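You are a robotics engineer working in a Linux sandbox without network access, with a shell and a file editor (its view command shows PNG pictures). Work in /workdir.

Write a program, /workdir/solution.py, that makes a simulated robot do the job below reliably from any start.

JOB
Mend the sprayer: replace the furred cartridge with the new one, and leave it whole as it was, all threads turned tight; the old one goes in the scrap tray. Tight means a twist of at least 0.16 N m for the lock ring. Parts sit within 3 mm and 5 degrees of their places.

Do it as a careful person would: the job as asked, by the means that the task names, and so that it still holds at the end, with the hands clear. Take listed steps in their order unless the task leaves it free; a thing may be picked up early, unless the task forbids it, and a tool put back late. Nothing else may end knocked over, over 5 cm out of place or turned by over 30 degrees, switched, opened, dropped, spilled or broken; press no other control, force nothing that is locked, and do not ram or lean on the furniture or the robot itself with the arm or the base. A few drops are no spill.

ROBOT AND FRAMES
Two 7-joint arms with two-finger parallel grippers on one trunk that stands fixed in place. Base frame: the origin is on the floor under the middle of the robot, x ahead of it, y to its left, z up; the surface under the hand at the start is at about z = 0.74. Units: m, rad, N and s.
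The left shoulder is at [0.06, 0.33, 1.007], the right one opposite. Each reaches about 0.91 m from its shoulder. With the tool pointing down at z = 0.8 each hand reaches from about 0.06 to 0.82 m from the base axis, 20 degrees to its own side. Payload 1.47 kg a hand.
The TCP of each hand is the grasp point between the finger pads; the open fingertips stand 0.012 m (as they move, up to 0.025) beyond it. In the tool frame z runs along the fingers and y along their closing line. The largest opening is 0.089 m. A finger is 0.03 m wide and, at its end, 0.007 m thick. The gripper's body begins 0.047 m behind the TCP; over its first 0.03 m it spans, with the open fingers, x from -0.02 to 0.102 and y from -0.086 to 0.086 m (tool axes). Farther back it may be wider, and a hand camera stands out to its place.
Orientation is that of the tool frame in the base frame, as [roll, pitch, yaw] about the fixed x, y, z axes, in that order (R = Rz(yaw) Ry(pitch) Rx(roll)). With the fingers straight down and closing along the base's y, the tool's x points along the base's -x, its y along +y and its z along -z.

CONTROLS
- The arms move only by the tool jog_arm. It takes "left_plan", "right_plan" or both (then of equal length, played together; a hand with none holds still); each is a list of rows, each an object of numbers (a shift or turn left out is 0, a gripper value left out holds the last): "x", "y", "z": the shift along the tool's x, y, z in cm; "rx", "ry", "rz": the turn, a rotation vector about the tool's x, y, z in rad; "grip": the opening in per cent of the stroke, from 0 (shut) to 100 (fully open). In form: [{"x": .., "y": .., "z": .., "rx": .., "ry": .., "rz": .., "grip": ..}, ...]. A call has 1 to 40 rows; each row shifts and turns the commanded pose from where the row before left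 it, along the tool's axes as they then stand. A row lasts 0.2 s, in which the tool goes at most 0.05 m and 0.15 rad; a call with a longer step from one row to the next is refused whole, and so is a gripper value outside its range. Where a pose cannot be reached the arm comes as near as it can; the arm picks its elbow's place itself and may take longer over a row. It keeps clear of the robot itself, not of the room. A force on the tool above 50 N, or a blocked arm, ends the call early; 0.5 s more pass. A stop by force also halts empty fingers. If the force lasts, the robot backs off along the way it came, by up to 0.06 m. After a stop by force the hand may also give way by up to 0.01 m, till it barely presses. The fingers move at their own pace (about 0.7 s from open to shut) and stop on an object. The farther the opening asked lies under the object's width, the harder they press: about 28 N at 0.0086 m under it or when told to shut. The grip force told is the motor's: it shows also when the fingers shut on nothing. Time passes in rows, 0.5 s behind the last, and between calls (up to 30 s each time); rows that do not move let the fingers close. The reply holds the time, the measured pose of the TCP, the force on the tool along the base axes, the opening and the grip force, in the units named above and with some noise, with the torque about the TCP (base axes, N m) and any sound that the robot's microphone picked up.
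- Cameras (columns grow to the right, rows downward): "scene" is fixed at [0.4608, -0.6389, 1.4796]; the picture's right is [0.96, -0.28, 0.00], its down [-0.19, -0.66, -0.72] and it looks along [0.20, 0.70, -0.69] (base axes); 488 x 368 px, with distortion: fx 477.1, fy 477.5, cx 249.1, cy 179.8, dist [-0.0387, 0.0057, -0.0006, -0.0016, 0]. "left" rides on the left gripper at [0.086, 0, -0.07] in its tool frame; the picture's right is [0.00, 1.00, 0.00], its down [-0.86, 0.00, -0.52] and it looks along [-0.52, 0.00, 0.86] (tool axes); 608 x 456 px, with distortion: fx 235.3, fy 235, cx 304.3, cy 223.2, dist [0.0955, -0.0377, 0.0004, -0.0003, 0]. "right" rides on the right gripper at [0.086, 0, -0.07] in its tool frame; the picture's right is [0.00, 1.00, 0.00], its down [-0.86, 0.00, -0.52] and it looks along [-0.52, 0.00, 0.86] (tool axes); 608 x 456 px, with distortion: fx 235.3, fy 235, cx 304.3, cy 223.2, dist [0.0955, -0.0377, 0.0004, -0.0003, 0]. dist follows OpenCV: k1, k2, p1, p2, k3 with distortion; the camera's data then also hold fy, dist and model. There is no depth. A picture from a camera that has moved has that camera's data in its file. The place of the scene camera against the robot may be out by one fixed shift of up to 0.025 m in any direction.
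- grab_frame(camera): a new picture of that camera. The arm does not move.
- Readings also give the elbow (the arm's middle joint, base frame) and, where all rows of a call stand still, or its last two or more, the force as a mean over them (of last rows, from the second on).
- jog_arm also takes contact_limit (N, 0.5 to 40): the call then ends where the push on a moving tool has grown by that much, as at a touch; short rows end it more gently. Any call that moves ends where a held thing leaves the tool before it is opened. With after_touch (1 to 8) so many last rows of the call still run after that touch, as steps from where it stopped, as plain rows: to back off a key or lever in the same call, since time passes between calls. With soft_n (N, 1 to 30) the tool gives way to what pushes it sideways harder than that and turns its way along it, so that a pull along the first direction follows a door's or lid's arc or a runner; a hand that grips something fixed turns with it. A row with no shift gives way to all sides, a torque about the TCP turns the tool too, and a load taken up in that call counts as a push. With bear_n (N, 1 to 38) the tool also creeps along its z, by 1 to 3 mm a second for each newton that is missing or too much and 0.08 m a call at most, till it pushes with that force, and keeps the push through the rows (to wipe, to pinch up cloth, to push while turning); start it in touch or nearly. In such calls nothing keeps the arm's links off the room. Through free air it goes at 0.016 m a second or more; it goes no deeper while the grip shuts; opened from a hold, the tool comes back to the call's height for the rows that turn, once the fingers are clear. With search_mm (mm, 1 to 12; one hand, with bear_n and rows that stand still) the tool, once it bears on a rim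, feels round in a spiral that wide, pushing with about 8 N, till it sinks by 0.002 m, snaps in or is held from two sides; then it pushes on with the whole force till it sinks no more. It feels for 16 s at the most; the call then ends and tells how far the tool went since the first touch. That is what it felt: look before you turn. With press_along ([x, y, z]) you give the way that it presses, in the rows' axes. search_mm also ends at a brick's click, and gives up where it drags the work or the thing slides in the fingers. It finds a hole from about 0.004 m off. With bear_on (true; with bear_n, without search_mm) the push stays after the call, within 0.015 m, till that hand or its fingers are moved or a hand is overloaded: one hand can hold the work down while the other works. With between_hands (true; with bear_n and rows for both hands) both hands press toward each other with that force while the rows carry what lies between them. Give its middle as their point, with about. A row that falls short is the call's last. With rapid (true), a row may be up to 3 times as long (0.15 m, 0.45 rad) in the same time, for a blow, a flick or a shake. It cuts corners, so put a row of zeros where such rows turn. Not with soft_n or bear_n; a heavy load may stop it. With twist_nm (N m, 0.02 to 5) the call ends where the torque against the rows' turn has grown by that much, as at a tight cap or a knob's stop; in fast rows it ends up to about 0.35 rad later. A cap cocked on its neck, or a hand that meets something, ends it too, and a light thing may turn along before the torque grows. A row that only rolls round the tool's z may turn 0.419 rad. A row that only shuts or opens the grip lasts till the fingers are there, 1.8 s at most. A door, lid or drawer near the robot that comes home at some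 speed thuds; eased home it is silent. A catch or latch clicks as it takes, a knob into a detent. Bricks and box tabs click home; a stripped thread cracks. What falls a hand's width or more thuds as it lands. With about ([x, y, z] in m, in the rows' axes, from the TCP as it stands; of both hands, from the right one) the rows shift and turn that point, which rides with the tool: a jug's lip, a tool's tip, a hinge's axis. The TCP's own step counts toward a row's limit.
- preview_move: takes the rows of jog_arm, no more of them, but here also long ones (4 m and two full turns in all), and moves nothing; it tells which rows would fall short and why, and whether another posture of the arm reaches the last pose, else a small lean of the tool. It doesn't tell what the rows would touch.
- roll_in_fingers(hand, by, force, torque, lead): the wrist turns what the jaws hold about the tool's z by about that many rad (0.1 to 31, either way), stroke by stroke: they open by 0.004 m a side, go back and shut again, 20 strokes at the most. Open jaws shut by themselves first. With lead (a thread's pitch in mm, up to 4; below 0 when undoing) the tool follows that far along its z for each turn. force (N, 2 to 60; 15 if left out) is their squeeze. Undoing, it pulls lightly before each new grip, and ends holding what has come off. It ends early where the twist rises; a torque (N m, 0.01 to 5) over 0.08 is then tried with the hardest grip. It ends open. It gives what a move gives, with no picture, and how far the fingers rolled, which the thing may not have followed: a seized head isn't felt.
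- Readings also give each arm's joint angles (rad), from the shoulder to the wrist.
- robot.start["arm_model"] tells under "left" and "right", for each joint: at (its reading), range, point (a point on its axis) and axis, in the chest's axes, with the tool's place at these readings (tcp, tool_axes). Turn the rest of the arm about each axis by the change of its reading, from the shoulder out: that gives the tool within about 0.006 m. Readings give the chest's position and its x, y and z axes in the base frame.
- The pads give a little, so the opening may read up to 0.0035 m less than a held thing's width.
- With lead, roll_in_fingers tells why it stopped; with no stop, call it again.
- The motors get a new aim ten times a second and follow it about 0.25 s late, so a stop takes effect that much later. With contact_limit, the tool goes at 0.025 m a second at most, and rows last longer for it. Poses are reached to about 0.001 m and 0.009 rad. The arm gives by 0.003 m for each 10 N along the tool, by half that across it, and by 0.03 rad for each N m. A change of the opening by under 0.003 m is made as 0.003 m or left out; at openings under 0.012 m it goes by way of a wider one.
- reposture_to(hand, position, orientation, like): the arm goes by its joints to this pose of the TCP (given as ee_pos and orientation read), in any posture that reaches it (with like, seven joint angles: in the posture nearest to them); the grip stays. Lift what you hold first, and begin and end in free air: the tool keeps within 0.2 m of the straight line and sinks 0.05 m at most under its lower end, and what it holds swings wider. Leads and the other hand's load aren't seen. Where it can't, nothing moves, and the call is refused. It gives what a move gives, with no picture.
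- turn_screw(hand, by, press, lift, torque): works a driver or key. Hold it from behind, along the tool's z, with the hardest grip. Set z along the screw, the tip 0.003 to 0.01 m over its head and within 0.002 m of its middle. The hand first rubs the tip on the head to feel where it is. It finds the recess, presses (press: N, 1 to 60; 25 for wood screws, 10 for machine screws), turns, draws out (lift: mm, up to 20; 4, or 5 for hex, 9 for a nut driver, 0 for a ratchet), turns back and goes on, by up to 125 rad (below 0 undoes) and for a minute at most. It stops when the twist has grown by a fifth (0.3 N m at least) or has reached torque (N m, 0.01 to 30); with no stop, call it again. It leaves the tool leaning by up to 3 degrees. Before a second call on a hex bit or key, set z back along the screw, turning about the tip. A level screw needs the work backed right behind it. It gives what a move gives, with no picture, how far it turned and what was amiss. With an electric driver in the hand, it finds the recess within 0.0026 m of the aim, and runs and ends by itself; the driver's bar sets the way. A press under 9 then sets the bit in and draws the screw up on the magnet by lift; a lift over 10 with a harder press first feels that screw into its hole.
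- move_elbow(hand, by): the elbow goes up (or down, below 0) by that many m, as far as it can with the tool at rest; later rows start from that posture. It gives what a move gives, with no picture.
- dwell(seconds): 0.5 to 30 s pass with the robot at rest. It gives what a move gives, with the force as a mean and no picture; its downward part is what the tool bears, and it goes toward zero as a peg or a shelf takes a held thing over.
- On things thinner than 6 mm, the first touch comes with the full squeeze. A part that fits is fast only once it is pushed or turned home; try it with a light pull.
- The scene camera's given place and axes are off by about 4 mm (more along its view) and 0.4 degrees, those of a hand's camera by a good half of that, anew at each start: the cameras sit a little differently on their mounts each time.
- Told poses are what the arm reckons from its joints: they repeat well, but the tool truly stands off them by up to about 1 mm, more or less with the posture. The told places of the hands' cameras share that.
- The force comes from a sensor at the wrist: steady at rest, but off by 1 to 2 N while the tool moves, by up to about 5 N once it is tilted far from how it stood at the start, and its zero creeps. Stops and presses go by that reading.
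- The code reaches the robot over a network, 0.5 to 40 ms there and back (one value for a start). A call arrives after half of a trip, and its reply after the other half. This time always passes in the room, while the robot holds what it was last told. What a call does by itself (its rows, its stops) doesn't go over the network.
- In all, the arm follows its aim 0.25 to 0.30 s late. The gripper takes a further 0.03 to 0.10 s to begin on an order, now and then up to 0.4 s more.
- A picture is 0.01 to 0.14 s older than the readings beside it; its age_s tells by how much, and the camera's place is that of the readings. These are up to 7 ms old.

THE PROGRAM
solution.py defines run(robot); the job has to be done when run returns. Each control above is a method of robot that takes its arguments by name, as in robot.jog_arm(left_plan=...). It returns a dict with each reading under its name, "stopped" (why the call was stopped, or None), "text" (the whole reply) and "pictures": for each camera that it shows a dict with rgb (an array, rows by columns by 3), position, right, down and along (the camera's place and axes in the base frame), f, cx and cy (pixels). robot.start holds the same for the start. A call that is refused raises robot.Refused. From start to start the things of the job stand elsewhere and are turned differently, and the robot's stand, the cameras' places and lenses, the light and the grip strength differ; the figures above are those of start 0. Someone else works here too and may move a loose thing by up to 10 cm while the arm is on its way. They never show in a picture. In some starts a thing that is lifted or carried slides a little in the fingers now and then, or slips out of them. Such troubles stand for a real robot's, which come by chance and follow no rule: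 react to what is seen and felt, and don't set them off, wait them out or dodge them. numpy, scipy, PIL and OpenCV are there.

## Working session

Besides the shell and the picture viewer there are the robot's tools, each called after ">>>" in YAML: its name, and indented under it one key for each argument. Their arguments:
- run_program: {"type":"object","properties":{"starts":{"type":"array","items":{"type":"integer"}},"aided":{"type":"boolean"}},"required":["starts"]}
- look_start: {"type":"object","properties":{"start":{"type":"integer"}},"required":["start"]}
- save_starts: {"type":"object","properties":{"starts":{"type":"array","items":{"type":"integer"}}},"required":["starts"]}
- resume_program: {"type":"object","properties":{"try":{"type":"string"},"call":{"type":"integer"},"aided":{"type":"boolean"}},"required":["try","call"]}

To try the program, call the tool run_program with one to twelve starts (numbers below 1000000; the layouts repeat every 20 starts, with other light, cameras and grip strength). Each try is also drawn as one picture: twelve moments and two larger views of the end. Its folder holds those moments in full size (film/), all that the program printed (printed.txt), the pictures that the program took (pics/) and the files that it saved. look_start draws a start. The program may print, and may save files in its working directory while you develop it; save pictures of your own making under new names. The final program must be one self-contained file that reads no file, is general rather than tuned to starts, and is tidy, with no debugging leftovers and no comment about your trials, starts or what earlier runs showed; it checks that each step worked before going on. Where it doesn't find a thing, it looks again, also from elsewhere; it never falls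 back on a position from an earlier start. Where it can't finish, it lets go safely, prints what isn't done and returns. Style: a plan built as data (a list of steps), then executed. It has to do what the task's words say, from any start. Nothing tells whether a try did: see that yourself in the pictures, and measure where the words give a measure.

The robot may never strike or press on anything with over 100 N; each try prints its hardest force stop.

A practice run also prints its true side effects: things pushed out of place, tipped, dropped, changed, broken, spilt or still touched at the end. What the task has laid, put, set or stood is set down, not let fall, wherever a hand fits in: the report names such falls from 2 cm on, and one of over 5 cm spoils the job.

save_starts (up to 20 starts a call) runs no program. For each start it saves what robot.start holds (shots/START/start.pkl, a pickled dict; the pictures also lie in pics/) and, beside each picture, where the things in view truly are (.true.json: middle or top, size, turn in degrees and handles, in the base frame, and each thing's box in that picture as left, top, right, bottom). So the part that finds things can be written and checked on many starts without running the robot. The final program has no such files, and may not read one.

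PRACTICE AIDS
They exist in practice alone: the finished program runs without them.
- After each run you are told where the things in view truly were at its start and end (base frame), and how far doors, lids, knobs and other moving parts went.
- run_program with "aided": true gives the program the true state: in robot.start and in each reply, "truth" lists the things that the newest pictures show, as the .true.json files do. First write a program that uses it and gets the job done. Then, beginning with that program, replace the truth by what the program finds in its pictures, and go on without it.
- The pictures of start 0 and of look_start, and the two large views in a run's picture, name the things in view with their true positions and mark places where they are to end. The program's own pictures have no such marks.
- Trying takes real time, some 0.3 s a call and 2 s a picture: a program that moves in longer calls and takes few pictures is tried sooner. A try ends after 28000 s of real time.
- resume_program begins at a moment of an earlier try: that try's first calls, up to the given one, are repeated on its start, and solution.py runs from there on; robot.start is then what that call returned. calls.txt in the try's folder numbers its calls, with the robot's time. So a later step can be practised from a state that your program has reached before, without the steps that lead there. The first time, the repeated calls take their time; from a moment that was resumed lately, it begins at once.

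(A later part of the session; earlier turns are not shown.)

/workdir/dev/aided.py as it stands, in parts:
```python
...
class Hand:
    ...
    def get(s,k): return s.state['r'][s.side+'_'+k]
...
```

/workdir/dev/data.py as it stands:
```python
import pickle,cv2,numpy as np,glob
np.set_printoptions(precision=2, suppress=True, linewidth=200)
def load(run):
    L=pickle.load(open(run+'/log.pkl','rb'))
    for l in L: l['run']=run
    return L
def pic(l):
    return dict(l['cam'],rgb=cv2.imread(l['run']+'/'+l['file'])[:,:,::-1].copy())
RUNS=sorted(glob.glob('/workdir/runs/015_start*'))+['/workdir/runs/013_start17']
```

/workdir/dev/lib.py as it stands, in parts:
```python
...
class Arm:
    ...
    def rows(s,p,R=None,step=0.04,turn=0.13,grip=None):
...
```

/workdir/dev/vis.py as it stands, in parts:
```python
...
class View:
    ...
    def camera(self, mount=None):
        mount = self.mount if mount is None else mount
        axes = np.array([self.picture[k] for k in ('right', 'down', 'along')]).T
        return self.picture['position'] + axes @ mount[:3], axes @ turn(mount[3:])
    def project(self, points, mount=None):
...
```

```bash
mkdir -p /workdir/src && cd /workdir && cat > src/a_parts.py <<'E'
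"""Mend the sprayer: take its head apart, scrap the furred cartridge, fit the new one, rebuild it.

The job is the list PLAN at the end of this file.  Every part is a solid of revolution, which
is found by fitting its outline to the hand cameras' pictures.  Each step looks before it
grips, checks its result, and starts again from a new look when something has gone amiss.
Units are m, rad and N, in the base frame, unless a name or a comment says otherwise.
"""
from collections import namedtuple

import cv2
import numpy as np
from scipy.optimize import least_squares
from scipy.spatial.transform import Rotation

UP = np.array([0.0, 0.0, 1.0])
TABLE = 0.74

# Colours as (red - green, blue - green) over the brightest channel; BLACK goes by brightness.
BLUE, ORANGE, GREEN, BROWN = (-0.19, 0.45), (0.37, -0.28), (-0.45, -0.36), (0.10, -0.15)
RED, DARK_GREEN, CHROME, BLACK = (0.61, -0.03), (-0.19, -0.02), "chrome", "black"

# seat: the height of the part's foot when it is in its place.  hold: that of the TCP over the foot.
# circles: (kind, radius, height over the foot) in mm.  'end', 'step' and 'hole' are edges, 'dots'
# is a ring of bright dots, 'wall' and 'face' are where the part shows its colour.
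# sides: the cylinder walls, as (radius, from, to) in mm.
Part = namedtuple("Part", "name radius height seat hold colour two_way circles sides")

BUMPER = Part(
    "rubber bumper", 0.0295, 0.024, TABLE + 0.088, 0.024, BLUE, True,
    (("end", 28.9, 0.4), ("end", 28.9, 23.6), ("hole", 25, 0.4), ("hole", 25, 23.6),
     ("wall", 29.5, 6), ("wall", 29.5, 18), ("face", 27, 0), ("face", 27, 24)),
    ((29.5, 1, 23),))
LOCK = Part(
    "lock ring", 0.028, 0.037, TABLE + 0.068, 0.025, CHROME, False,
    (("end", 27.7, 0.5), ("step", 25.5, 18), ("end", 24, 36.8), ("hole", 17, 36.8),
     ("hole", 21.5, 0.3), ("wall", 28, 9), ("face", 21, 37), ("face", 25, 0)),
    ((28, 1, 17), (25.2, 19, 35)))
ROSE = Part(
    "spray rose", 0.0205, 0.020, TABLE + 0.090, 0.026, BLACK, False,
    (("end", 19.9, 0.5), ("step", 20.2, 12.5), ("end", 15.8, 19.7), ("dots", 13, 20),
     ("dots", 7, 20), ("wall", 20.5, 6), ("face", 10, 20), ("face", 19, 0)),
    ((20.5, 1, 12),))
SWIRL = Part(
    "swirl ring", 0.017, 0.021, TABLE + 0.078, 0.027, ORANGE, True,
    (("end", 16.1, 0.5), ("end", 16.1, 20.5), ("hole", 10, 0.3), ("hole", 10, 20.7),
     ("wall", 17, 5), ("wall", 17, 16), ("face", 13.3, 0), ("face", 13.3, 21)),
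    ((16.8, 1, 20),))
NEW = Part(
    "new cartridge", 0.009, 0.040, TABLE + 0.058, 0.047, GREEN, True,
    (("end", 8.1, 0.3), ("end", 8.1, 39.7), ("step", 9.2, 19), ("step", 9.2, 21),
     ("wall", 9, 4), ("wall", 9, 15), ("wall", 9, 25), ("wall", 9, 36),
     ("face", 5, 0), ("face", 5, 40)),
    ((9, 1, 39),))
OLD = NEW._replace(name="furred cartridge", colour=BROWN)
BORE = Part(
    "bore", 0.0205, 0.020, TABLE + 0.058, 0.0, CHROME, False,
    (("end", 20, 20), ("hole", 9.8, 19.8), ("face", 15, 20)), ())

Pose = namedtuple("Pose", "centre axis score")


def turn(rotvec):
    return Rotation.from_rotvec(rotvec).as_matrix()


def unit(v):
    return v / (np.linalg.norm(v, axis=-1, keepdims=True) + 1e-12)


def at(point, z):
    return np.array([point[0], point[1], z])


def apart(a, b):
    """Distance as seen from above."""
    return np.linalg.norm(np.asarray(a)[..., :2] - np.asarray(b)[..., :2], axis=-1)


def lean(axis):
    return np.arccos(np.clip(axis[2], -1, 1))


def level(angle):
    """The horizontal unit vector(s) of that heading."""
    return np.stack([np.cos(angle), np.sin(angle), np.zeros_like(angle)], -1)


def grid(centre, reach, step):
    """A horizontal square of points round centre."""
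    line = np.arange(-round(reach / step), round(reach / step) + 1) * step
    x, y = np.meshgrid(line, line, indexing="ij")
    return centre + np.stack([x, y, 0 * x], -1)

E
cat > src/b_vision.py <<'E'

# ------------------------------------------------------------------------------------ seeing

def sample(image, pixels):
    """Interpolated values of image at an array of (column, row) positions."""
    flat = pixels.reshape(-1, 2).astype(np.float32)
    padded = np.pad(flat, ((0, -len(flat) % 1024), (0, 0))).reshape(-1, 1024, 2)
    values = cv2.remap(image, padded, None, cv2.INTER_LINEAR)
    tail = image.shape[2:]
    return values.reshape(-1, *tail)[:len(flat)].reshape(*pixels.shape[:-1], *tail)


class View:
    """A picture with its camera.  mount corrects the camera's told shift and turn."""

    def __init__(self, picture, mount):
        self.picture, self.mount = picture, mount
        self.rgb = cv2.GaussianBlur(picture["rgb"].astype(np.float32), (0, 0), 0.7)
        self.clear = np.ones(self.rgb.shape[:2], np.float32)
        self.maps = {}

    def camera(self):
        axes = np.array([self.picture[key] for key in ("right", "down", "along")]).T
        return self.picture["position"] + axes @ self.mount[:3], axes @ turn(self.mount[3:])

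    def project(self, points):
        eye, axes = self.camera()
        local = (points - eye) @ axes
        depth = np.maximum(local[..., 2], 1e-3)
        x, y = local[..., 0] / depth, local[..., 1] / depth
        r2 = np.minimum(x * x + y * y, 2.6)
        lens = self.picture
        k1, k2, p1, p2, _ = lens["dist"]
        radial = 1 + k1 * r2 + k2 * r2 * r2
        u = x * radial + 2 * p1 * x * y + p2 * (r2 + 2 * x * x)
        v = y * radial + p1 * (r2 + 2 * y * y) + 2 * p2 * x * y
        return np.stack([u * lens["f"] + lens["cx"], v * lens["fy"] + lens["cy"]], -1)

    def across(self, points, tangents):
        """The pixels of points on an edge, and the edge's normals there."""
        pixels = self.project(points)
        along = unit(self.project(points + 1e-4 * tangents) - pixels)
        return pixels, along[..., ::-1] * [1, -1]

    def scale(self, point):
        """Pixels per metre at point."""
        return self.picture["f"] / np.linalg.norm(point - self.camera()[0])

    def edges(self, blur):
        """The squared contrast of edges, as a vector of twice their direction."""
        if blur not in self.maps:
            tone = cv2.GaussianBlur(np.log(self.rgb + 25), (0, 0), blur)
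            gy, gx = np.gradient(tone, axis=(0, 1))
            both = np.dstack([(gx * gx - gy * gy).mean(2), (2 * gx * gy).mean(2)])
            self.maps[blur] = both * (blur * blur + 1.0)
        return self.maps[blur]

    def likeness(self, colour):
        """How well each pixel fits colour, from 0 to 1; the picture's median counts as grey."""
        if colour not in self.maps:
            rgb = self.rgb / np.median(self.rgb[:300:4, ::4], axis=(0, 1))
            tint = (rgb[..., ::2] - rgb[..., 1:2]) / (rgb.max(2, keepdims=True) + 0.1)
            if colour in (CHROME, BLACK):
                fit = np.exp(-(np.linalg.norm(tint, axis=2) / 0.2) ** 4)
                if colour == BLACK:
                    fit *= np.clip((0.8 - rgb.mean(2)) / 0.25, 0, 1)
            else:
                share = tint @ colour / np.dot(colour, colour)
                off = np.linalg.norm(tint - share[..., None] * colour, axis=2)
                fit = np.clip(share / 0.3 - 1, 0, 1) * np.exp(-(off / 0.12) ** 4)
            self.maps[colour] = fit.astype(np.float32)
        return self.maps[colour]


EDGE, DOT, PAINT = range(3)


def outline(part, centres, axes, eye, spacing):
    """The part's circles and sides for many poses: points, tangents, which are seen, and roles."""
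    toward = eye - centres
    rise = (toward * axes).sum(-1, keepdims=True)
    radial = toward - rise * axes
    away = np.linalg.norm(radial, axis=-1, keepdims=True) + 1e-9
    spacing = spacing * part.radius
    pieces = []
    for kind, r, h in part.circles:
        r, h = r / 1000, h / 1000 - part.height / 2
        count = max(8, round(2 * np.pi * r / spacing * {"dots": 2, "wall": 0.6}.get(kind, 1)))
        angle = np.arange(count) * 2 * np.pi / count + 0 * away
        facing = np.cos(angle) * away > r * (1.6 if kind == "wall" else 1)
        beyond = (rise - h) * np.sign(h) > 0.3 * away
        seen = {"end": facing | beyond, "step": facing, "wall": facing}.get(kind, beyond)
        role = {"dots": DOT, "wall": PAINT, "face": PAINT}.get(kind, EDGE)
        pieces.append(np.broadcast_arrays(angle, r, h, seen, role, False))
    for r, low, high in np.reshape(part.sides, (-1, 3)) / 1000:
        count = max(2, round((high - low) / spacing))
        h = np.tile(low + (np.arange(count) + 0.5) / count * (high - low) - part.height / 2, 2)
        angle = np.arccos(np.minimum(r / away, 1)) * np.repeat([-1, 1], count)
        pieces.append(np.broadcast_arrays(angle, r, h, away > 2 * r, EDGE, True))
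    angle, r, h, seen, role, straight = (np.hstack(column) for column in zip(*pieces))
    u = unit(radial)[:, None]
    w = axes[:, None]
    v = np.cross(w, u)
    cos, sin = np.cos(angle)[..., None], np.sin(angle)[..., None]
    points = centres[:, None] + h[..., None] * w + r[..., None] * (cos * u + sin * v)
    return points, np.where(straight[..., None], w, cos * v - sin * u), seen, role[0]


def rate(part, view, centres, axes, blur_m):
    """How well the picture shows the part in each of these poses, from 0 to 1."""
    if len(centres) > 2000:
        return np.hstack([rate(part, view, centres[i:i + 2000], axes[i:i + 2000], blur_m)
                          for i in range(0, len(centres), 2000)])
    blur = float(np.clip(round(2 * blur_m * view.scale(centres[0])) / 2, 0.5, 4))
    points, tangents, seen, role = outline(part, centres, axes, view.camera()[0], 0.3)
    pixels, normals = view.across(points, tangents)
    clear = sample(view.clear, pixels)
    edges = sample(view.edges(blur), pixels)
    nx, ny = normals[..., 0], normals[..., 1]
    contrast = np.sqrt(np.maximum(edges[..., 0] * (nx * nx - ny * ny) + edges[..., 1] * 2 * nx * ny, 0))

    def mean(values, which):
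        used = seen & (role == which)
        return (values * clear * used).sum(1) / (used.sum(1) + 1e-9)

    colour = mean(sample(view.likeness(part.colour), pixels), PAINT)
    return mean(np.tanh(contrast / 0.08), EDGE) * (0.2 + 0.8 * colour)


def match(part, view, centre, axis, reach):
    """For points of the outline, the nearest edge or dot within reach pixels across it."""
    points, tangents, seen, role = outline(part, centre[None], axis[None], view.camera()[0], 0.1)
    used = seen[0] & (role != PAINT)
    points = points[0, used]
    pixels, normals = view.across(points, tangents[0, used])
    steps = np.arange(-6, 6.01, 0.125)
    line = sample(view.rgb, pixels[:, None] + steps[:, None] * normals[:, None])
    grey = line.mean(2)
    slope = np.linalg.norm(np.roll(line, -6, 1) - np.roll(line, 6, 1), axis=2)
    ridge = grey - np.maximum(np.roll(grey, -20, 1), np.roll(grey, 20, 1))
    response = np.where((role[used] == DOT)[:, None], 2 * ridge, slope) / (grey.mean(1)[:, None] + 25)
    peak = (response >= np.roll(response, 1, 1)) & (response >= np.roll(response, -1, 1))
    response = np.maximum(response, 0) * peak * (abs(steps) <= reach)
    best = (np.tanh(response / 0.5) * np.exp(-0.5 * (steps / reach) ** 2)).argmax(1)
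    weights = np.clip((response[np.arange(len(best)), best] - 0.06) / 0.25, 0, 1)
    return points, pixels + steps[best][:, None] * normals, normals, weights * sample(view.clear, pixels)


def refine(part, views, centre, axis, slack):
    """Robust least squares on matched edges.  slack is the doubt in x, y, z and in the lean."""
    prior = np.r_[slack[:3], [slack[3]] * 3]
    first_centre, first_axis, x = centre, axis, np.zeros(6)
    for reach in (2.5, 2, 1.5, 1.5):
        matches = [match(part, view, centre, axis, reach) for view in views]

        def misfit(step):
            return np.hstack([
                ((view.project(centre + step[:3] + (points - centre) @ turn(step[3:]).T) - found) * normals).sum(1)
                for view, (points, found, normals, _) in zip(views, matches)])

        start = misfit(np.zeros(6))
        slopes = np.stack([(misfit(1e-5 * d) - start) / 1e-5 for d in np.eye(6)], 1) * prior
        weights = np.hstack([m[3] for m in matches])
        step = np.zeros(6)
        for _ in range(6):
            w = weights / (1 + ((start + slopes @ step) / (0.35 * reach)) ** 2)
            step = np.linalg.solve(slopes.T @ (slopes * w[:, None]) + np.eye(6), -slopes.T @ (w * start) - x)
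        x += step
        centre, axis = first_centre + (x * prior)[:3], turn((x * prior)[3:]) @ first_axis
    score = np.mean([rate(part, view, centre[None], axis[None], 0)[0] for view in views])
    return Pose(centre, axis, score)


def polish(part, views, centre, axis, slack):
    """The best pose near a guess: a narrowing random search, then the edge fit."""
    random = np.random.default_rng(0)
    mean, spread = np.zeros(6), np.r_[slack[:3], [slack[3]] * 3]
    for blur_m in (0.0012, 0.001, 0.0008, 0.0005, 0.0003):
        trials = mean + spread * random.standard_normal((400, 6))
        trials[0] = mean
        centres, axes = centre + trials[:, :3], turn(trials[:, 3:]) @ axis
        scores = sum(rate(part, view, centres, axes, blur_m) for view in views)
        best = trials[np.argsort(-scores)[:12]]
        mean, spread = best[0], 0.7 * best.std(0) + 0.2 * spread
    return refine(part, views, centre + mean[:3], turn(mean[3:]) @ axis, slack)

E
cat > dev/t4.py <<'E'
import sys; sys.path.insert(0,'dev')
exec(open('src/a_parts.py').read()+open('src/b_vision.py').read())
from data import *
import time
M=pickle.load(open('dev/mounts.pkl','rb'))
PS={p.name:p for p in (BUMPER,LOCK,ROSE,SWIRL,NEW,OLD)}
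rng=np.random.default_rng(1); E={}; t0=time.time(); n=0
for run in RUNS[int(sys.argv[1])::int(sys.argv[2])]:
    side,mount,S=M[run]; L=load(run); off=np.r_[(S-np.round(S,2))[:2],0]
    for i,l in enumerate(L):
        name=l['name']
        if l['side']!=side: continue
        if l['tag']=='bore': P=BORE; c=np.r_[S[:2],.808]; tilt=0
        elif name in l['truth'] and l['tag'] in('held0','held2','held3','held4','looseB','stackB','after'):
            P=PS[name]; c=np.array(l['truth'][name]['centre'])+off; tilt=l['truth'][name]['tilt']
        else: continue
        if tilt>2 or l['w']<0.004: continue
        views=[View(pic(l),mount)]
        if l['tag'][-1]=='B': views.append(View(pic(L[i-1]),mount))
        g=c+rng.normal(0,1,3)*[.0015,.0015,.003]
        f=polish(P,views,g,UP,[.002,.002,.004,.03]); n+=1
        e=(f.centre-c)*1000; ax=l['R'][:,0]*[1,1,0]; ax=unit(ax); ay=np.cross(UP,ax)
        where='stack' if apart(c,S)<0.01 else 'table'
        key=(P.name,l['tag'][:5]+where if l['tag'] in('held0','held4','after') else l['tag'] if l['tag'][0]!='h' else 'held23')
        E.setdefault(key,[]).append([e@ax,e@ay,e[2],np.degrees(f.axis@ax),np.degrees(f.axis@ay),f.score])
        if np.linalg.norm(e)>2.5 or lean(f.axis)>0.07: print('BAD',run[-7:],i,l['tag'],name,np.array(E[key][-1]))
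for k in sorted(E):
    a=np.array(E[k]); print('%-18s%-11s'%k,len(a),'med',np.median(a,0),'sd',a.std(0)[:5],'min %.2f'%a[:,5].min())
print((time.time()-t0)/n)
E
OMP_NUM_THREADS=1 python3 dev/t4.py 0 2
```

```text
BAD _start1 27 stackB spray rose [ 0.53  0.22 -0.95 -5.68  4.18  0.64]
BAD _start1 29 held0 spray rose [ 0.25  0.26 -0.66 -4.69  0.78  0.75]
BAD _start1 31 held2 spray rose [ 1.01 -0.59 -0.4  -4.12 -2.82  0.78]
BAD _start1 32 held3 spray rose [ 0.2  -0.24 -0.71 -4.73  2.14  0.76]
BAD _start1 33 held4 spray rose [ 1.18  0.05  0.5  -5.83  1.33  0.69]
BAD _start1 34 after spray rose [-1.61 -0.42 -3.28 -6.46 -1.47  0.72]
BAD _start1 41 held3 swirl ring [-5.3   0.35 -4.5   2.56  0.12  0.72]
BAD _start1 42 held4 swirl ring [-3.22 -1.56 -2.76  2.58  3.2   0.7 ]
BAD _start1 53 bore None [ 1.95  0.53  1.92  0.28 -1.07  0.76]
BAD _start1 57 held0 new cartridge [ 1.79  0.    2.08  3.7  -1.17  0.45]
BAD _start1 59 held2 new cartridge [-2.56  0.06 -3.95 -3.46  0.28  0.71]
BAD _start1 61 held4 new cartridge [-0.71 -0.14 -0.96  3.34 -2.48  0.55]
BAD _start1 62 after new cartridge [ 1.74  0.45  0.29 -1.93 -5.25  0.62]
BAD _start1 68 held2 swirl ring [-4.93 -0.   -4.49  1.35 -0.69  0.71]
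BAD _start1 69 held3 swirl ring [-5.1   0.67 -3.84  1.88 -0.95  0.68]
BAD _start1 71 after swirl ring [ 3.93  0.51  2.83 -7.46  0.5   0.77]
BAD _start1 73 looseB spray rose [-0.87  0.29 -1.24 -6.28  2.95  0.63]
BAD _start1 75 held0 spray rose [ 0.58 -0.05 -0.41 -4.29  2.48  0.7 ]
BAD _start1 77 held2 spray rose [ 0.05 -0.47 -0.92 -3.49  3.25  0.82]
BAD _start1 78 held3 spray rose [ 0.38  0.09 -1.11 -5.69 -0.31  0.74]
BAD _start1 80 after spray rose [-1.69 -1.   -3.19 -5.29 -1.46  0.8 ]
BAD start11 24 held4 lock ring [-3.61 -0.09 -1.64  0.93 -0.03  0.64]
BAD start11 27 stackB spray rose [-0.27 -0.36 -0.9  -4.78 -1.08  0.64]
BAD start11 29 held0 spray rose [ 1.61 -0.58 -0.12 -4.85 -0.32  0.81]
BAD start11 31 held2 spray rose [ 0.94  0.05  0.77 -4.35 -0.56  0.82]
BAD start11 32 held3 spray rose [ 1.57 -0.07  0.38 -4.65  0.    0.77]
BAD start11 33 held4 spray rose [ 1.34 -0.59  1.07 -4.85  0.47  0.72]
BAD start11 34 after spray rose [ 0.05 -0.24 -0.9  -6.51  0.96  0.79]
BAD start11 38 held0 swirl ring [-1.81 -0.26 -2.7  -3.1  -0.45  0.72]
BAD start11 41 held3 swirl ring [-2.57 -0.   -3.37 -2.97  1.29  0.65]
BAD start11 42 held4 swirl ring [-4.03 -0.48 -6.56 -5.65  0.97  0.7 ]
BAD start11 57 held0 new cartridge [-2.83 -0.18 -2.09 -3.08  0.51  0.58]
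BAD start11 59 held2 new cartridge [-2.92 -0.58 -2.83 -3.89  0.49  0.71]
BAD start11 60 held3 new cartridge [-2.22 -0.17 -2.84 -3.68  0.31  0.69]
BAD start11 61 held4 new cartridge [-3.4  -0.51 -2.12 -1.37  0.71  0.6 ]
BAD start11 62 after new cartridge [ 4.1  -0.4   4.8   3.14 -0.26  0.62]
BAD start11 66 held0 swirl ring [-5.09 -1.04 -6.67 -4.72  2.76  0.69]
BAD start11 68 held2 swirl ring [-2.56 -0.37 -2.89 -2.35  1.35  0.68]
BAD start11 69 held3 swirl ring [-1.94  0.09 -2.22 -2.19  0.63  0.71]
BAD start11 70 held4 swirl ring [-2.49 -0.3  -2.93 -1.84  1.59  0.7 ]
BAD start11 73 looseB spray rose [ 0.52 -0.56 -0.34 -7.27  0.37  0.71]
BAD start11 75 held0 spray rose [ 1.52  0.11  1.04 -5.04  1.06  0.67]
BAD start11 77 held2 spray rose [ 1.04 -0.52  0.68 -4.76 -0.29  0.85]
BAD start11 78 held3 spray rose [ 0.17 -0.24 -0.02 -4.62 -1.15  0.8 ]
BAD start11 79 held4 spray rose [ 0.63 -0.35  0.45 -5.13  0.22  0.84]
BAD start11 80 after spray rose [-0.6  -0.27 -1.37 -5.65  3.44  0.79]
BAD start13 20 held0 lock ring [-1.62 -0.41 -2.66 -2.93  0.38  0.68]
BAD start13 23 held3 lock ring [-3.82  0.5  -2.22  1.46  0.09  0.76]
BAD start13 24 held4 lock ring [-3.26  0.29 -2.95  1.49  0.16  0.77]
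BAD start13 25 after lock ring [-0.75  1.33 -0.19  1.11 -5.47  0.71]
BAD start13 27 stackB spray rose [-2.3   0.03 -3.95 -2.25  4.28  0.53]
BAD start13 29 held0 spray rose [ 0.63 -0.21  0.73 -5.77  0.81  0.76]
BAD start13 32 held3 spray rose [ 1.1  -0.16  1.   -4.7  -1.67  0.75]
BAD start13 33 held4 spray rose [ 0.11  0.75  0.23 -4.85  1.75  0.65]
BAD start13 34 after spray rose [-0.46  0.4  -1.35 -6.65  2.76  0.74]
BAD start13 53 bore None [ 1.37  0.51  0.98  5.13 -1.43  0.68]
BAD start13 57 held0 new cartridge [-4.06  0.62 -7.65  2.55  0.02  0.56]
BAD start13 59 held2 new cartridge [-2.93  0.24 -2.46 -2.9  -0.03  0.74]
BAD start13 60 held3 new cartridge [-2.73 -0.2  -2.64 -3.48  0.04  0.72]
BAD start13 61 held4 new cartridge [-5.09 -0.22 -4.04  0.18  0.34  0.62]
BAD start13 62 after new cartridge [ 2.97  0.79  3.18  2.55 -4.46  0.63]
BAD start13 68 held2 swirl ring [-3.21  0.4  -3.15 -1.64 -3.22  0.69]
BAD start13 73 looseB spray rose [-2.64 -0.11 -3.19 -1.94 -2.77  0.52]
BAD start13 75 held0 spray rose [ 1.34 -0.19  1.04 -5.29  0.52  0.69]
BAD start13 77 held2 spray rose [ 1.01 -0.37  0.95 -5.57  0.86  0.76]
BAD start13 78 held3 spray rose [ 1.52 -0.13  0.76 -4.92  1.85  0.75]
BAD start13 79 held4 spray rose [ 0.93  0.62  0.39 -4.61  1.7   0.74]
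BAD start13 80 after spray rose [-0.57 -0.01 -1.55 -4.81 -3.13  0.8 ]
BAD start13 87 held3 lock ring [-2.51 -0.97 -2.8  -3.58  2.2   0.6 ]
BAD start13 88 held4 lock ring [-1.51  0.21 -3.03 -4.21  0.1   0.7 ]
BAD start13 89 after lock ring [ -5.35  -0.18 -12.98   1.59   2.54   0.56]
BAD _start4 27 stackB spray rose [-2.45 -0.93 -3.37 -3.84 -0.81  0.62]
BAD _start4 29 held0 spray rose [ 0.36 -0.12 -0.28 -2.51 -3.78  0.76]
BAD _start4 31 held2 spray rose [ 1.05  0.18  0.28 -4.18  0.02  0.8 ]
BAD _start4 32 held3 spray rose [ 0.52  0.32  0.07 -4.82  1.44  0.79]
BAD _start4 33 held4 spray rose [ 1.15  0.39  0.33 -5.15  2.14  0.72]
BAD _start4 34 after spray rose [-1.22 -0.02 -2.66 -5.63 -1.65  0.74]
BAD _start4 42 held4 swirl ring [-3.59  0.62 -2.51 -0.29 -2.02  0.7 ]
BAD _start4 47 held0 furred cartridge [ 5.03  0.32  6.   10.08 -1.52  0.55]
BAD _start4 49 held2 furred cartridge [ 3.44 -0.97  2.93  4.76  0.15  0.71]
BAD _start4 50 held3 furred cartridge [-2.27 -0.28 -2.21 -4.04 -0.21  0.63]
BAD _start4 51 held4 furred cartridge [-1.49  0.13 -2.07 -4.2   0.05  0.52]
BAD _start4 52 after furred cartridge [-2.71  0.17 -2.95 -0.91  0.09  0.52]
BAD _start4 53 bore None [ 2.77  0.36  2.14  0.47 -0.17  0.73]
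BAD _start4 59 held2 new cartridge [-2.01  0.23 -2.64 -2.77 -0.21  0.72]
BAD _start4 60 held3 new cartridge [-2.26  0.08 -2.28 -3.   -0.97  0.64]
BAD _start4 61 held4 new cartridge [-3.56 -0.45 -3.31 -0.52  1.23  0.58]
BAD _start4 62 after new cartridge [ 3.73  0.96  4.15  0.85 -5.82  0.61]
BAD _start4 66 held0 swirl ring [-4.69  0.46 -3.    3.24 -3.74  0.67]
BAD _start4 69 held3 swirl ring [-2.48 -0.16 -2.71 -4.05 -0.41  0.74]
BAD _start4 73 looseB spray rose [ 0.66  0.51 -0.28 -5.06  4.45  0.68]
BAD _start4 75 held0 spray rose [ 0.58  0.2   0.69 -5.36  0.57  0.72]
BAD _start4 77 held2 spray rose [ 0.73  0.19 -0.18 -3.33  3.73  0.73]
BAD _start4 78 held3 spray rose [ 0.05 -0.13 -0.76 -1.68  4.34  0.73]
BAD _start4 79 held4 spray rose [ 0.59 -0.35  0.31 -5.38  1.08  0.78]
BAD _start4 80 after spray rose [-1.01 -0.61 -2.16 -5.   -1.93  0.79]
BAD _start4 89 after lock ring [-2.29  0.12 -5.38  0.48 -1.72  0.65]
BAD _start6 24 held4 lock ring [-3.75  0.27 -2.72  1.74  0.38  0.69]
BAD _start6 29 held0 spray rose [ 0.69  0.48  0.46 -4.99  1.22  0.8 ]
BAD _start6 31 held2 spray rose [ 0.15 -0.06  0.27 -4.66  2.06  0.82]
BAD _start6 32 held3 spray rose [ 1.26  0.33  0.8  -5.06  0.62  0.84]
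BAD _start6 33 held4 spray rose [ 2.    0.65  0.9  -5.45  1.37  0.76]
BAD _start6 34 after spray rose [-0.3   0.22 -1.98 -6.01 -2.09  0.76]
BAD _start6 40 held2 swirl ring [-2.89 -0.81 -2.23 -0.72  1.9   0.75]
BAD _start6 42 held4 swirl ring [-2.85  1.29 -2.06 -0.21 -2.96  0.72]
BAD _start6 53 bore None [ 2.64  0.77  2.93  1.37 -1.11  0.82]
BAD _start6 57 held0 new cartridge [-3.54  1.35 -3.29 -3.95 -1.25  0.55]
BAD _start6 59 held2 new cartridge [-2.9  -0.65 -2.36 -4.2   0.02  0.78]
BAD _start6 60 held3 new cartridge [-2.22 -0.08 -2.8  -3.38 -0.23  0.71]
BAD _start6 61 held4 new cartridge [-1.89  1.05 -2.11 -1.76 -2.02  0.7 ]
BAD _start6 62 after new cartridge [ 2.36  1.37  2.34 -1.42 -5.45  0.62]
BAD _start6 66 held0 swirl ring [-3.45  1.23 -3.05  1.36 -3.98  0.73]
BAD _start6 68 held2 swirl ring [-3.74 -1.24 -2.55 -0.86  3.52  0.72]
BAD _start6 71 after swirl ring [  2.84   0.41  -1.04 -11.44   4.4    0.73]
BAD _start6 73 looseB spray rose [ 1.16  0.42  0.64 -5.58 -3.98  0.69]
BAD _start6 75 held0 spray rose [ 0.85  0.42  0.39 -5.9   1.48  0.73]
BAD _start6 77 held2 spray rose [ 0.41 -0.53  0.1  -4.81 -0.06  0.85]
BAD _start6 78 held3 spray rose [ 0.74  0.35  0.62 -5.57  0.65  0.83]
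BAD _start6 79 held4 spray rose [ 0.74  0.28  0.67 -5.65  0.28  0.83]
BAD _start6 80 after spray rose [-0.77  0.47 -1.49 -5.2   3.64  0.79]
BAD _start8 20 held0 lock ring [-1.87  0.21 -2.77 -3.08  0.2   0.67]
BAD _start8 24 held4 lock ring [-3.11  0.82 -2.33  1.38 -0.29  0.68]
BAD _start8 25 after lock ring [ 0.54  1.28  0.23  0.2  -4.36  0.72]
BAD _start8 27 stackB spray rose [-0.27  0.23 -1.07 -4.28  5.58  0.69]
BAD _start8 29 held0 spray rose [ 0.24 -0.2  -0.29 -2.71 -3.96  0.78]
BAD _start8 31 held2 spray rose [ 0.43 -0.62  0.01 -4.39 -3.3   0.77]
BAD _start8 32 held3 spray rose [ 0.92 -0.09 -0.56 -4.5  -1.57  0.83]
BAD _start8 33 held4 spray rose [ 0.72  0.93  0.22 -4.58  1.87  0.74]
BAD _start8 34 after spray rose [-0.61  0.65 -1.98 -6.16  1.65  0.79]
BAD _start8 40 held2 swirl ring [-3.89 -0.27 -3.31  1.12  3.31  0.7 ]
BAD _start8 53 bore None [ 2.2   0.57  1.98 -0.64 -1.81  0.71]
BAD _start8 57 held0 new cartridge [ 1.13  0.23  2.21  3.73 -1.69  0.6 ]
BAD _start8 59 held2 new cartridge [-2.73 -0.02 -2.95 -3.16  0.05  0.75]
BAD _start8 61 held4 new cartridge [-2.9  -0.37 -3.1  -2.19  1.09  0.59]
BAD _start8 66 held0 swirl ring [-6.91 -0.54 -8.8  -3.4   3.97  0.69]
BAD _start8 68 held2 swirl ring [-3.66 -1.15 -4.1  -1.63  3.28  0.73]
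BAD _start8 69 held3 swirl ring [-2.48 -0.03 -2.64 -2.94  1.61  0.68]
BAD _start8 70 held4 swirl ring [ 0.44 -0.05  0.71 -3.71 -2.28  0.78]
BAD _start8 73 looseB spray rose [ 0.04  0.98 -1.3  -6.84  1.41  0.75]
BAD _start8 75 held0 spray rose [ 0.79  0.07  0.38 -4.84  1.92  0.81]
BAD _start8 77 held2 spray rose [ 0.43  0.24  0.03 -4.17 -2.4   0.82]
BAD _start8 78 held3 spray rose [ 0.5   0.92  0.12 -4.08  3.1   0.81]
BAD _start8 79 held4 spray rose [ 0.45 -0.57  0.12 -5.1   0.78  0.83]
BAD _start8 80 after spray rose [-1.13 -1.13 -2.21 -5.64 -2.49  0.81]
BAD _start8 86 held2 lock ring [-1.    0.52 -3.36 -4.04 -0.45  0.64]
BAD _start8 88 held4 lock ring [-1.09  0.44 -2.57 -3.45 -0.42  0.65]
BAD start17 27 stackB spray rose [ 0.1  -0.2  -0.42 -4.26  5.81  0.66]
BAD start17 29 held0 spray rose [-0.01  0.03 -0.69 -1.99  3.9   0.7 ]
BAD start17 31 held2 spray rose [-0.1   0.4  -0.52 -3.05  4.08  0.75]
BAD start17 32 held3 spray rose [ 0.59 -0.41  0.31 -5.15 -0.59  0.82]
BAD start17 33 held4 spray rose [ 0.71  0.39  0.29 -3.7   4.31  0.7 ]
BAD start17 34 after spray rose [-0.31  0.14 -1.63 -5.95  3.85  0.72]
BAD start17 57 held0 new cartridge [-1.59 -0.27 -2.23 -3.28  0.46  0.62]
BAD start17 59 held2 new cartridge [-2.87 -0.24 -2.78 -3.46  0.3   0.66]
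BAD start17 60 held3 new cartridge [-1.88 -0.05 -2.87 -3.74  0.97  0.63]
BAD start17 62 after new cartridge [ 2.91 -0.51  2.88 -1.02 -1.05  0.6 ]
BAD start17 68 held2 swirl ring [-2.16 -0.29 -3.02 -3.67  1.28  0.76]
BAD start17 73 looseB spray rose [-3.63 -0.7  -4.38 -2.17 -0.39  0.55]
BAD start17 75 held0 spray rose [ 0.85 -0.24  0.42 -5.27  0.55  0.76]
BAD start17 77 held2 spray rose [ 0.69 -0.52  0.32 -4.29 -3.01  0.77]
BAD start17 78 held3 spray rose [ 0.95 -0.08  0.16 -4.49  2.53  0.7 ]
BAD start17 79 held4 spray rose [ 0.03  0.09  0.04 -4.92  1.41  0.78]
BAD start17 80 after spray rose [-0.46  0.41 -1.57 -4.27  3.55  0.74]
BAD start17 89 after lock ring [1.   0.43 2.69 2.38 0.81 0.65]
bore              bore        7 med [ 1.95  0.57  1.92  0.47 -1.11  0.73] sd [0.56 0.17 0.82 1.76 1.05] min 0.68
furred cartridge  aftertable  1 med [-2.71  0.17 -2.95 -0.91  0.09  0.52] sd [0. 0. 0. 0. 0.] min 0.52
furred cartridge  held0stack  1 med [ 5.03  0.32  6.   10.08 -1.52  0.55] sd [0. 0. 0. 0. 0.] min 0.55
furred cartridge  held23      2 med [ 0.58 -0.63  0.36  0.36 -0.03  0.67] sd [2.86 0.34 2.57 4.4  0.18] min 0.63
furred cartridge  held4table  1 med [-1.49  0.13 -2.07 -4.2   0.05  0.52] sd [0. 0. 0. 0. 0.] min 0.52
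furred cartridge  stackB      1 med [ 0.51  0.03 -0.29 -2.41 -1.71  0.6 ] sd [0. 0. 0. 0. 0.] min 0.60
lock ring         afterstack  7 med [-0.12 -0.06 -0.07  2.05 -0.06  0.65] sd [2.11 0.21 5.24 0.72 1.3 ] min 0.56
lock ring         aftertable  7 med [-0.52  0.39 -0.23  1.49 -1.26  0.75] sd [0.52 0.73 0.29 0.81 2.06] min 0.71
lock ring         held0stack  7 med [-0.88 -0.16 -0.57 -0.5   0.01  0.72] sd [0.55 0.19 1.06 1.44 0.75] min 0.67
lock ring         held0table  7 med [-0.93  0.24 -0.51 -0.14 -0.08  0.77] sd [0.53 0.28 0.5  0.4  0.23] min 0.70
lock ring         held23      28 med [-0.79  0.02 -0.57 -0.29 -0.11  0.7 ] sd [0.75 0.4  0.8  1.1  0.94] min 0.59
lock ring         held4stack  7 med [-0.94 -0.06 -0.91 -0.43 -0.29  0.71] sd [0.3  0.22 0.98 1.6  0.39] min 0.65
lock ring         held4table  7 med [-3.11  0.27 -1.64  0.93 -0.03  0.77] sd [1.43 0.46 0.95 0.7  0.23] min 0.64
lock ring         looseB      7 med [-0.11 -0.02 -0.5   1.76 -0.07  0.74] sd [0.55 0.42 0.91 0.72 1.1 ] min 0.71
lock ring         stackB      7 med [0.07 0.   0.61 0.53 0.43 0.73] sd [0.24 0.35 0.25 0.2  0.63] min 0.70
new cartridge     afterstack  7 med [ 2.91  0.45  2.88 -1.02 -4.46  0.62] sd [1.32 0.84 2.01 2.03 2.68] min 0.60
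new cartridge     held0table  7 med [-1.59  0.   -2.09  0.04 -1.17  0.58] sd [2.13 0.6  3.18 3.16 0.86] min 0.45
new cartridge     held23      14 med [-2.41 -0.06 -2.71 -3.42  0.03  0.71] sd [0.96 0.31 0.99 1.49 1.16] min 0.63
new cartridge     held4stack  7 med [-2.9  -0.37 -2.12 -0.52  0.34  0.6 ] sd [2.09 0.5  1.57 1.88 1.43] min 0.55
new cartridge     looseB      7 med [ 0.08 -0.25  0.07  0.37 -1.61  0.77] sd [0.6  0.33 0.74 0.46 0.55] min 0.72
rubber bumper     afterstack  7 med [ 0.21  0.55 -0.06 -0.26 -0.24  0.63] sd [0.34 0.45 0.35 0.3  0.56] min 0.60
rubber bumper     aftertable  7 med [ 0.9  -0.38  0.75 -0.42  0.39  0.91] sd [0.34 0.42 0.16 0.32 0.48] min 0.88
rubber bumper     held0stack  7 med [0.2  0.01 0.44 0.56 0.21 0.8 ] sd [0.2  0.13 0.25 0.16 0.45] min 0.75
rubber bumper     held0table  7 med [ 0.7  -0.31  0.57 -0.05 -1.18  0.71] sd [0.23 0.41 0.33 0.78 0.72] min 0.67
rubber bumper     held23      28 med [ 0.54 -0.01  0.48  0.51 -0.07  0.72] sd [0.34 0.42 0.32 0.62 0.52] min 0.61
rubber bumper     held4stack  7 med [ 0.76 -0.43  0.84 -0.18 -0.58  0.68] sd [0.28 0.4  0.47 0.49 0.63] min 0.60
rubber bumper     held4table  7 med [ 0.39 -0.29  0.2   0.64  0.38  0.82] sd [0.28 0.45 0.13 0.33 0.32] min 0.80
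rubber bumper     looseB      7 med [ 0.15 -0.3  -0.07 -0.01  0.28  0.9 ] sd [0.48 0.46 0.3  0.5  0.38] min 0.88
rubber bumper     stackB      7 med [ 0.54 -0.02  1.12 -0.49  0.2   0.88] sd [0.2  0.11 0.26 0.2  0.61] min 0.86
spray rose        afterstack  7 med [-0.77 -0.27 -1.57 -5.2  -1.46  0.79] sd [0.4  0.59 0.6  0.45 2.91] min 0.74
spray rose        aftertable  7 med [-0.46  0.14 -1.98 -6.16  0.96  0.74] sd [0.54 0.34 0.74 0.33 2.17] min 0.72
spray rose        held0stack  7 med [ 0.36 -0.12 -0.28 -4.69  0.78  0.76] sd [0.49 0.32 0.5  1.37 2.61] min 0.70
spray rose        held0table  7 med [ 0.85  0.07  0.42 -5.27  1.06  0.72] sd [0.34 0.21 0.46 0.46 0.71] min 0.67
spray rose        held23      28 med [ 0.64 -0.08  0.14 -4.56  0.32  0.78] sd [0.44 0.36 0.56 0.81 2.13] min 0.70
spray rose        held4stack  7 med [ 0.59 -0.35  0.31 -5.1   1.08  0.78] sd [0.39 0.4  0.58 1.07 0.93] min 0.74
spray rose        held4table  7 med [ 1.15  0.39  0.33 -4.85  1.75  0.72] sd [0.55 0.47 0.32 0.63 1.11] min 0.65
spray rose        looseB      7 med [ 0.04  0.29 -1.24 -5.58  0.37  0.68] sd [1.68 0.56 1.63 2.   2.77] min 0.52
spray rose        stackB      7 med [-0.27  0.03 -0.95 -4.26  4.18  0.64] sd [1.16 0.47 1.36 1.54 2.64] min 0.53
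swirl ring        afterstack  7 med [-0.02  0.29 -0.09 -2.52  1.05  0.83] sd [1.7  0.34 1.32 3.49 1.71] min 0.73
swirl ring        aftertable  7 med [ 0.22  0.09  1.09 -1.57  1.47  0.82] sd [0.37 0.43 0.16 1.47 0.64] min 0.79
swirl ring        held0stack  7 med [-0.13 -0.33 -0.42 -2.15 -0.45  0.74] sd [0.66 0.41 0.86 0.83 1.95] min 0.72
swirl ring        held0table  7 med [-3.45  0.17 -3.    0.17  1.08  0.73] sd [2.48 0.69 3.   2.6  2.96] min 0.67
swirl ring        held23      28 med [-1.89  0.02 -1.52 -0.82  0.85  0.72] sd [1.74 0.53 1.66 1.59 1.98] min 0.65
swirl ring        held4stack  7 med [-0.27 -0.15 -0.86 -0.94 -1.67  0.75] sd [0.85 0.4  1.02 1.08 2.03] min 0.70
swirl ring        held4table  7 med [-2.85  0.02 -2.06  0.44  0.49  0.72] sd [1.5  0.99 1.91 2.45 2.06] min 0.70
swirl ring        looseB      7 med [-0.3  -0.24  0.39 -2.09  0.83  0.87] sd [0.56 0.4  0.76 1.42 0.88] min 0.84
swirl ring        stackB      7 med [-0.26  0.17 -0.32 -2.38  1.76  0.84] sd [0.32 0.36 0.54 0.64 0.72] min 0.83
0.5286711341584734
```

```bash
cd /workdir && cat > dev/t5.py <<'E'
import sys; sys.path.insert(0,'dev')
exec(open('src/a_parts.py').read()+open('src/b_vision.py').read())
from data import *
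M=pickle.load(open('dev/mounts.pkl','rb'))
PS={p.name:p for p in (BUMPER,LOCK,ROSE,SWIRL,NEW,BORE)}
LL={r:load(r) for r in RUNS}
for name in sys.argv[1:]:
  name=[n for n in PS if name in n][0]; P=PS[name]; G=[]
  for run in RUNS:
    side,mount,S=M[run]; L=LL[run]; off=np.r_[(S-np.round(S,2))[:2],0]
    for i,l in enumerate(L):
        if l['side']!=side: continue
        if l['tag']=='bore' and P is BORE: G.append(([View(pic(l),mount)],np.r_[S[:2],.808],1e-5))
        if l['name']==name and l['tag']=='between' and name in l['truth']:
            c=np.array(l['truth'][name]['centre'])+off
            c[2]=(P.seat if c[2]>0.79 else 0.744 if P is NEW else 0.74)+P.height/2
            G.append(([View(pic(L[k]),mount) for k in (i-2,i-1,i)],c,.001))
  for it in range(4):
    G=[(vs,refine(P,vs,c,UP,[s,s,1e-5,1e-5]).centre,s) for vs,c,s in G]
    new=[]; 
    for kind,r,h in list(P.circles)+[('side',s[0],s[1:]) for s in P.sides]:
        if kind in('wall','face'): new.append((kind,r,h)); continue
        Q=P._replace(circles=((kind,r,h),),sides=()) if kind!='side' else P._replace(circles=(),sides=((r,*h),)); rows=[]
        for vs,c,_ in G:
            for v in vs:
                try: pts,found,n,w=match(Q,v,c,UP,3.5 if kind=='dots' and it<2 else 2)
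                except Exception: continue
                o=unit((pts-c)*[1,1,0]); p0=v.project(pts)
                rows.append(np.c_[((found-p0)*n).sum(1),((v.project(pts+o*1e-3)-p0)*n).sum(1),((v.project(pts+UP*1e-3)-p0)*n).sum(1),w,o@unit(v.camera()[0]-c)])
        if not rows: new.append((kind,r,h)); continue
        A=np.vstack(rows); w=A[:,3]/(1+(A[:,0]/0.8)**2); J=A[:,1:3]
        d=np.linalg.solve(J.T@(J*w[:,None])+np.diag([1,w.sum()*(0.1 if kind in('end','hole','dots') and h>10 else 100)]),J.T@(w*A[:,0]))
        new.append((kind,round(float(r+d[0]*1.3),2),round(float(h+d[1]*1.3),2) if kind!='side' else h))
        if it==3:
            e=A[:,0]*np.sign(A[:,1]); s=''
            for m in (A[:,4]>0.2,A[:,4]<-0.2):
                if m.sum()>20: mu=np.average(e[m],weights=A[m,3]); s+=' | w %.2f mu %.2f sd %.2f'%(A[m,3].mean(),mu,np.sqrt(np.average((e[m]-mu)**2,weights=A[m,3])))
            print(name,new[-1],s)
    P=P._replace(circles=tuple(c for c in new if c[0]!='side'),sides=tuple((c[1],*c[2]) for c in new if c[0]=='side'))
E
OMP_NUM_THREADS=1 python3 dev/t5.py bumper lock rose > /tmp/a & OMP_NUM_THREADS=1 python3 dev/t5.py swirl new bore; wait; cat /tmp/a
```

```text
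swirl ring ('end', 16.48, 0.5)  | w 0.64 mu 0.07 sd 0.48
swirl ring ('end', 15.93, 20.64)  | w 0.70 mu -0.69 sd 1.00 | w 0.75 mu -0.31 sd 0.47
swirl ring ('hole', 10.08, 21.01)  | w 1.00 mu 0.37 sd 0.68 | w 0.93 mu 0.37 sd 0.64
swirl ring ('side', 16.95, (1, 20)) 
new cartridge ('end', 8.14, 0.3)  | w 0.97 mu -0.31 sd 0.38
new cartridge ('end', 8.7, 39.34)  | w 0.45 mu 1.23 sd 0.90 | w 0.87 mu -0.09 sd 0.36
new cartridge ('step', 9.09, 19.0)  | w 1.00 mu -0.18 sd 0.32
new cartridge ('step', 9.65, 21.0)  | w 1.00 mu 0.59 sd 0.55
new cartridge ('side', 8.86, (1, 39)) 
bore ('end', 19.89, 19.81)  | w 0.52 mu 0.18 sd 1.08 | w 0.63 mu -0.00 sd 0.54
bore ('hole', 9.66, 18.67)  | w 1.00 mu 0.11 sd 0.43 | w 0.82 mu 0.17 sd 0.76
rubber bumper ('end', 29.22, 0.4)  | w 0.88 mu -0.03 sd 0.48
rubber bumper ('end', 29.12, 24.08)  | w 0.61 mu -0.11 sd 1.15 | w 0.92 mu -0.12 sd 0.61
rubber bumper ('hole', 24.97, 23.54)  | w 0.95 mu -0.03 sd 0.60 | w 0.89 mu 0.19 sd 0.67
rubber bumper ('side', 29.48, (1, 23))  | w 0.91 mu -0.02 sd 0.39
lock ring ('end', 27.57, 0.5)  | w 0.55 mu -0.03 sd 0.59
lock ring ('step', 25.98, 18.0)  | w 0.90 mu 0.16 sd 0.85
lock ring ('end', 23.59, 37.06)  | w 0.66 mu -0.30 sd 0.60 | w 0.68 mu -0.18 sd 0.61
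lock ring ('hole', 16.94, 36.87)  | w 0.99 mu -0.10 sd 0.48 | w 0.80 mu -0.09 sd 0.94
lock ring ('side', 27.97, (1, 17))  | w 0.71 mu 0.18 sd 0.58
lock ring ('side', 24.49, (19, 35))  | w 0.98 mu -0.07 sd 0.40
spray rose ('end', 20.02, 0.5)  | w 0.91 mu 0.13 sd 0.42
spray rose ('step', 19.72, 12.5)  | w 0.84 mu -0.79 sd 1.05
spray rose ('end', 15.96, 19.36)  | w 0.63 mu 0.25 sd 0.59 | w 0.97 mu -0.24 sd 0.57
spray rose ('dots', 11.43, 20.82)  | w 0.75 mu 0.15 sd 0.44 | w 0.74 mu -0.12 sd 0.44
spray rose ('dots', 5.9, 20.84)  | w 0.75 mu 0.12 sd 0.44 | w 0.74 mu -0.15 sd 0.44
spray rose ('side', 20.12, (1, 12)) 
```

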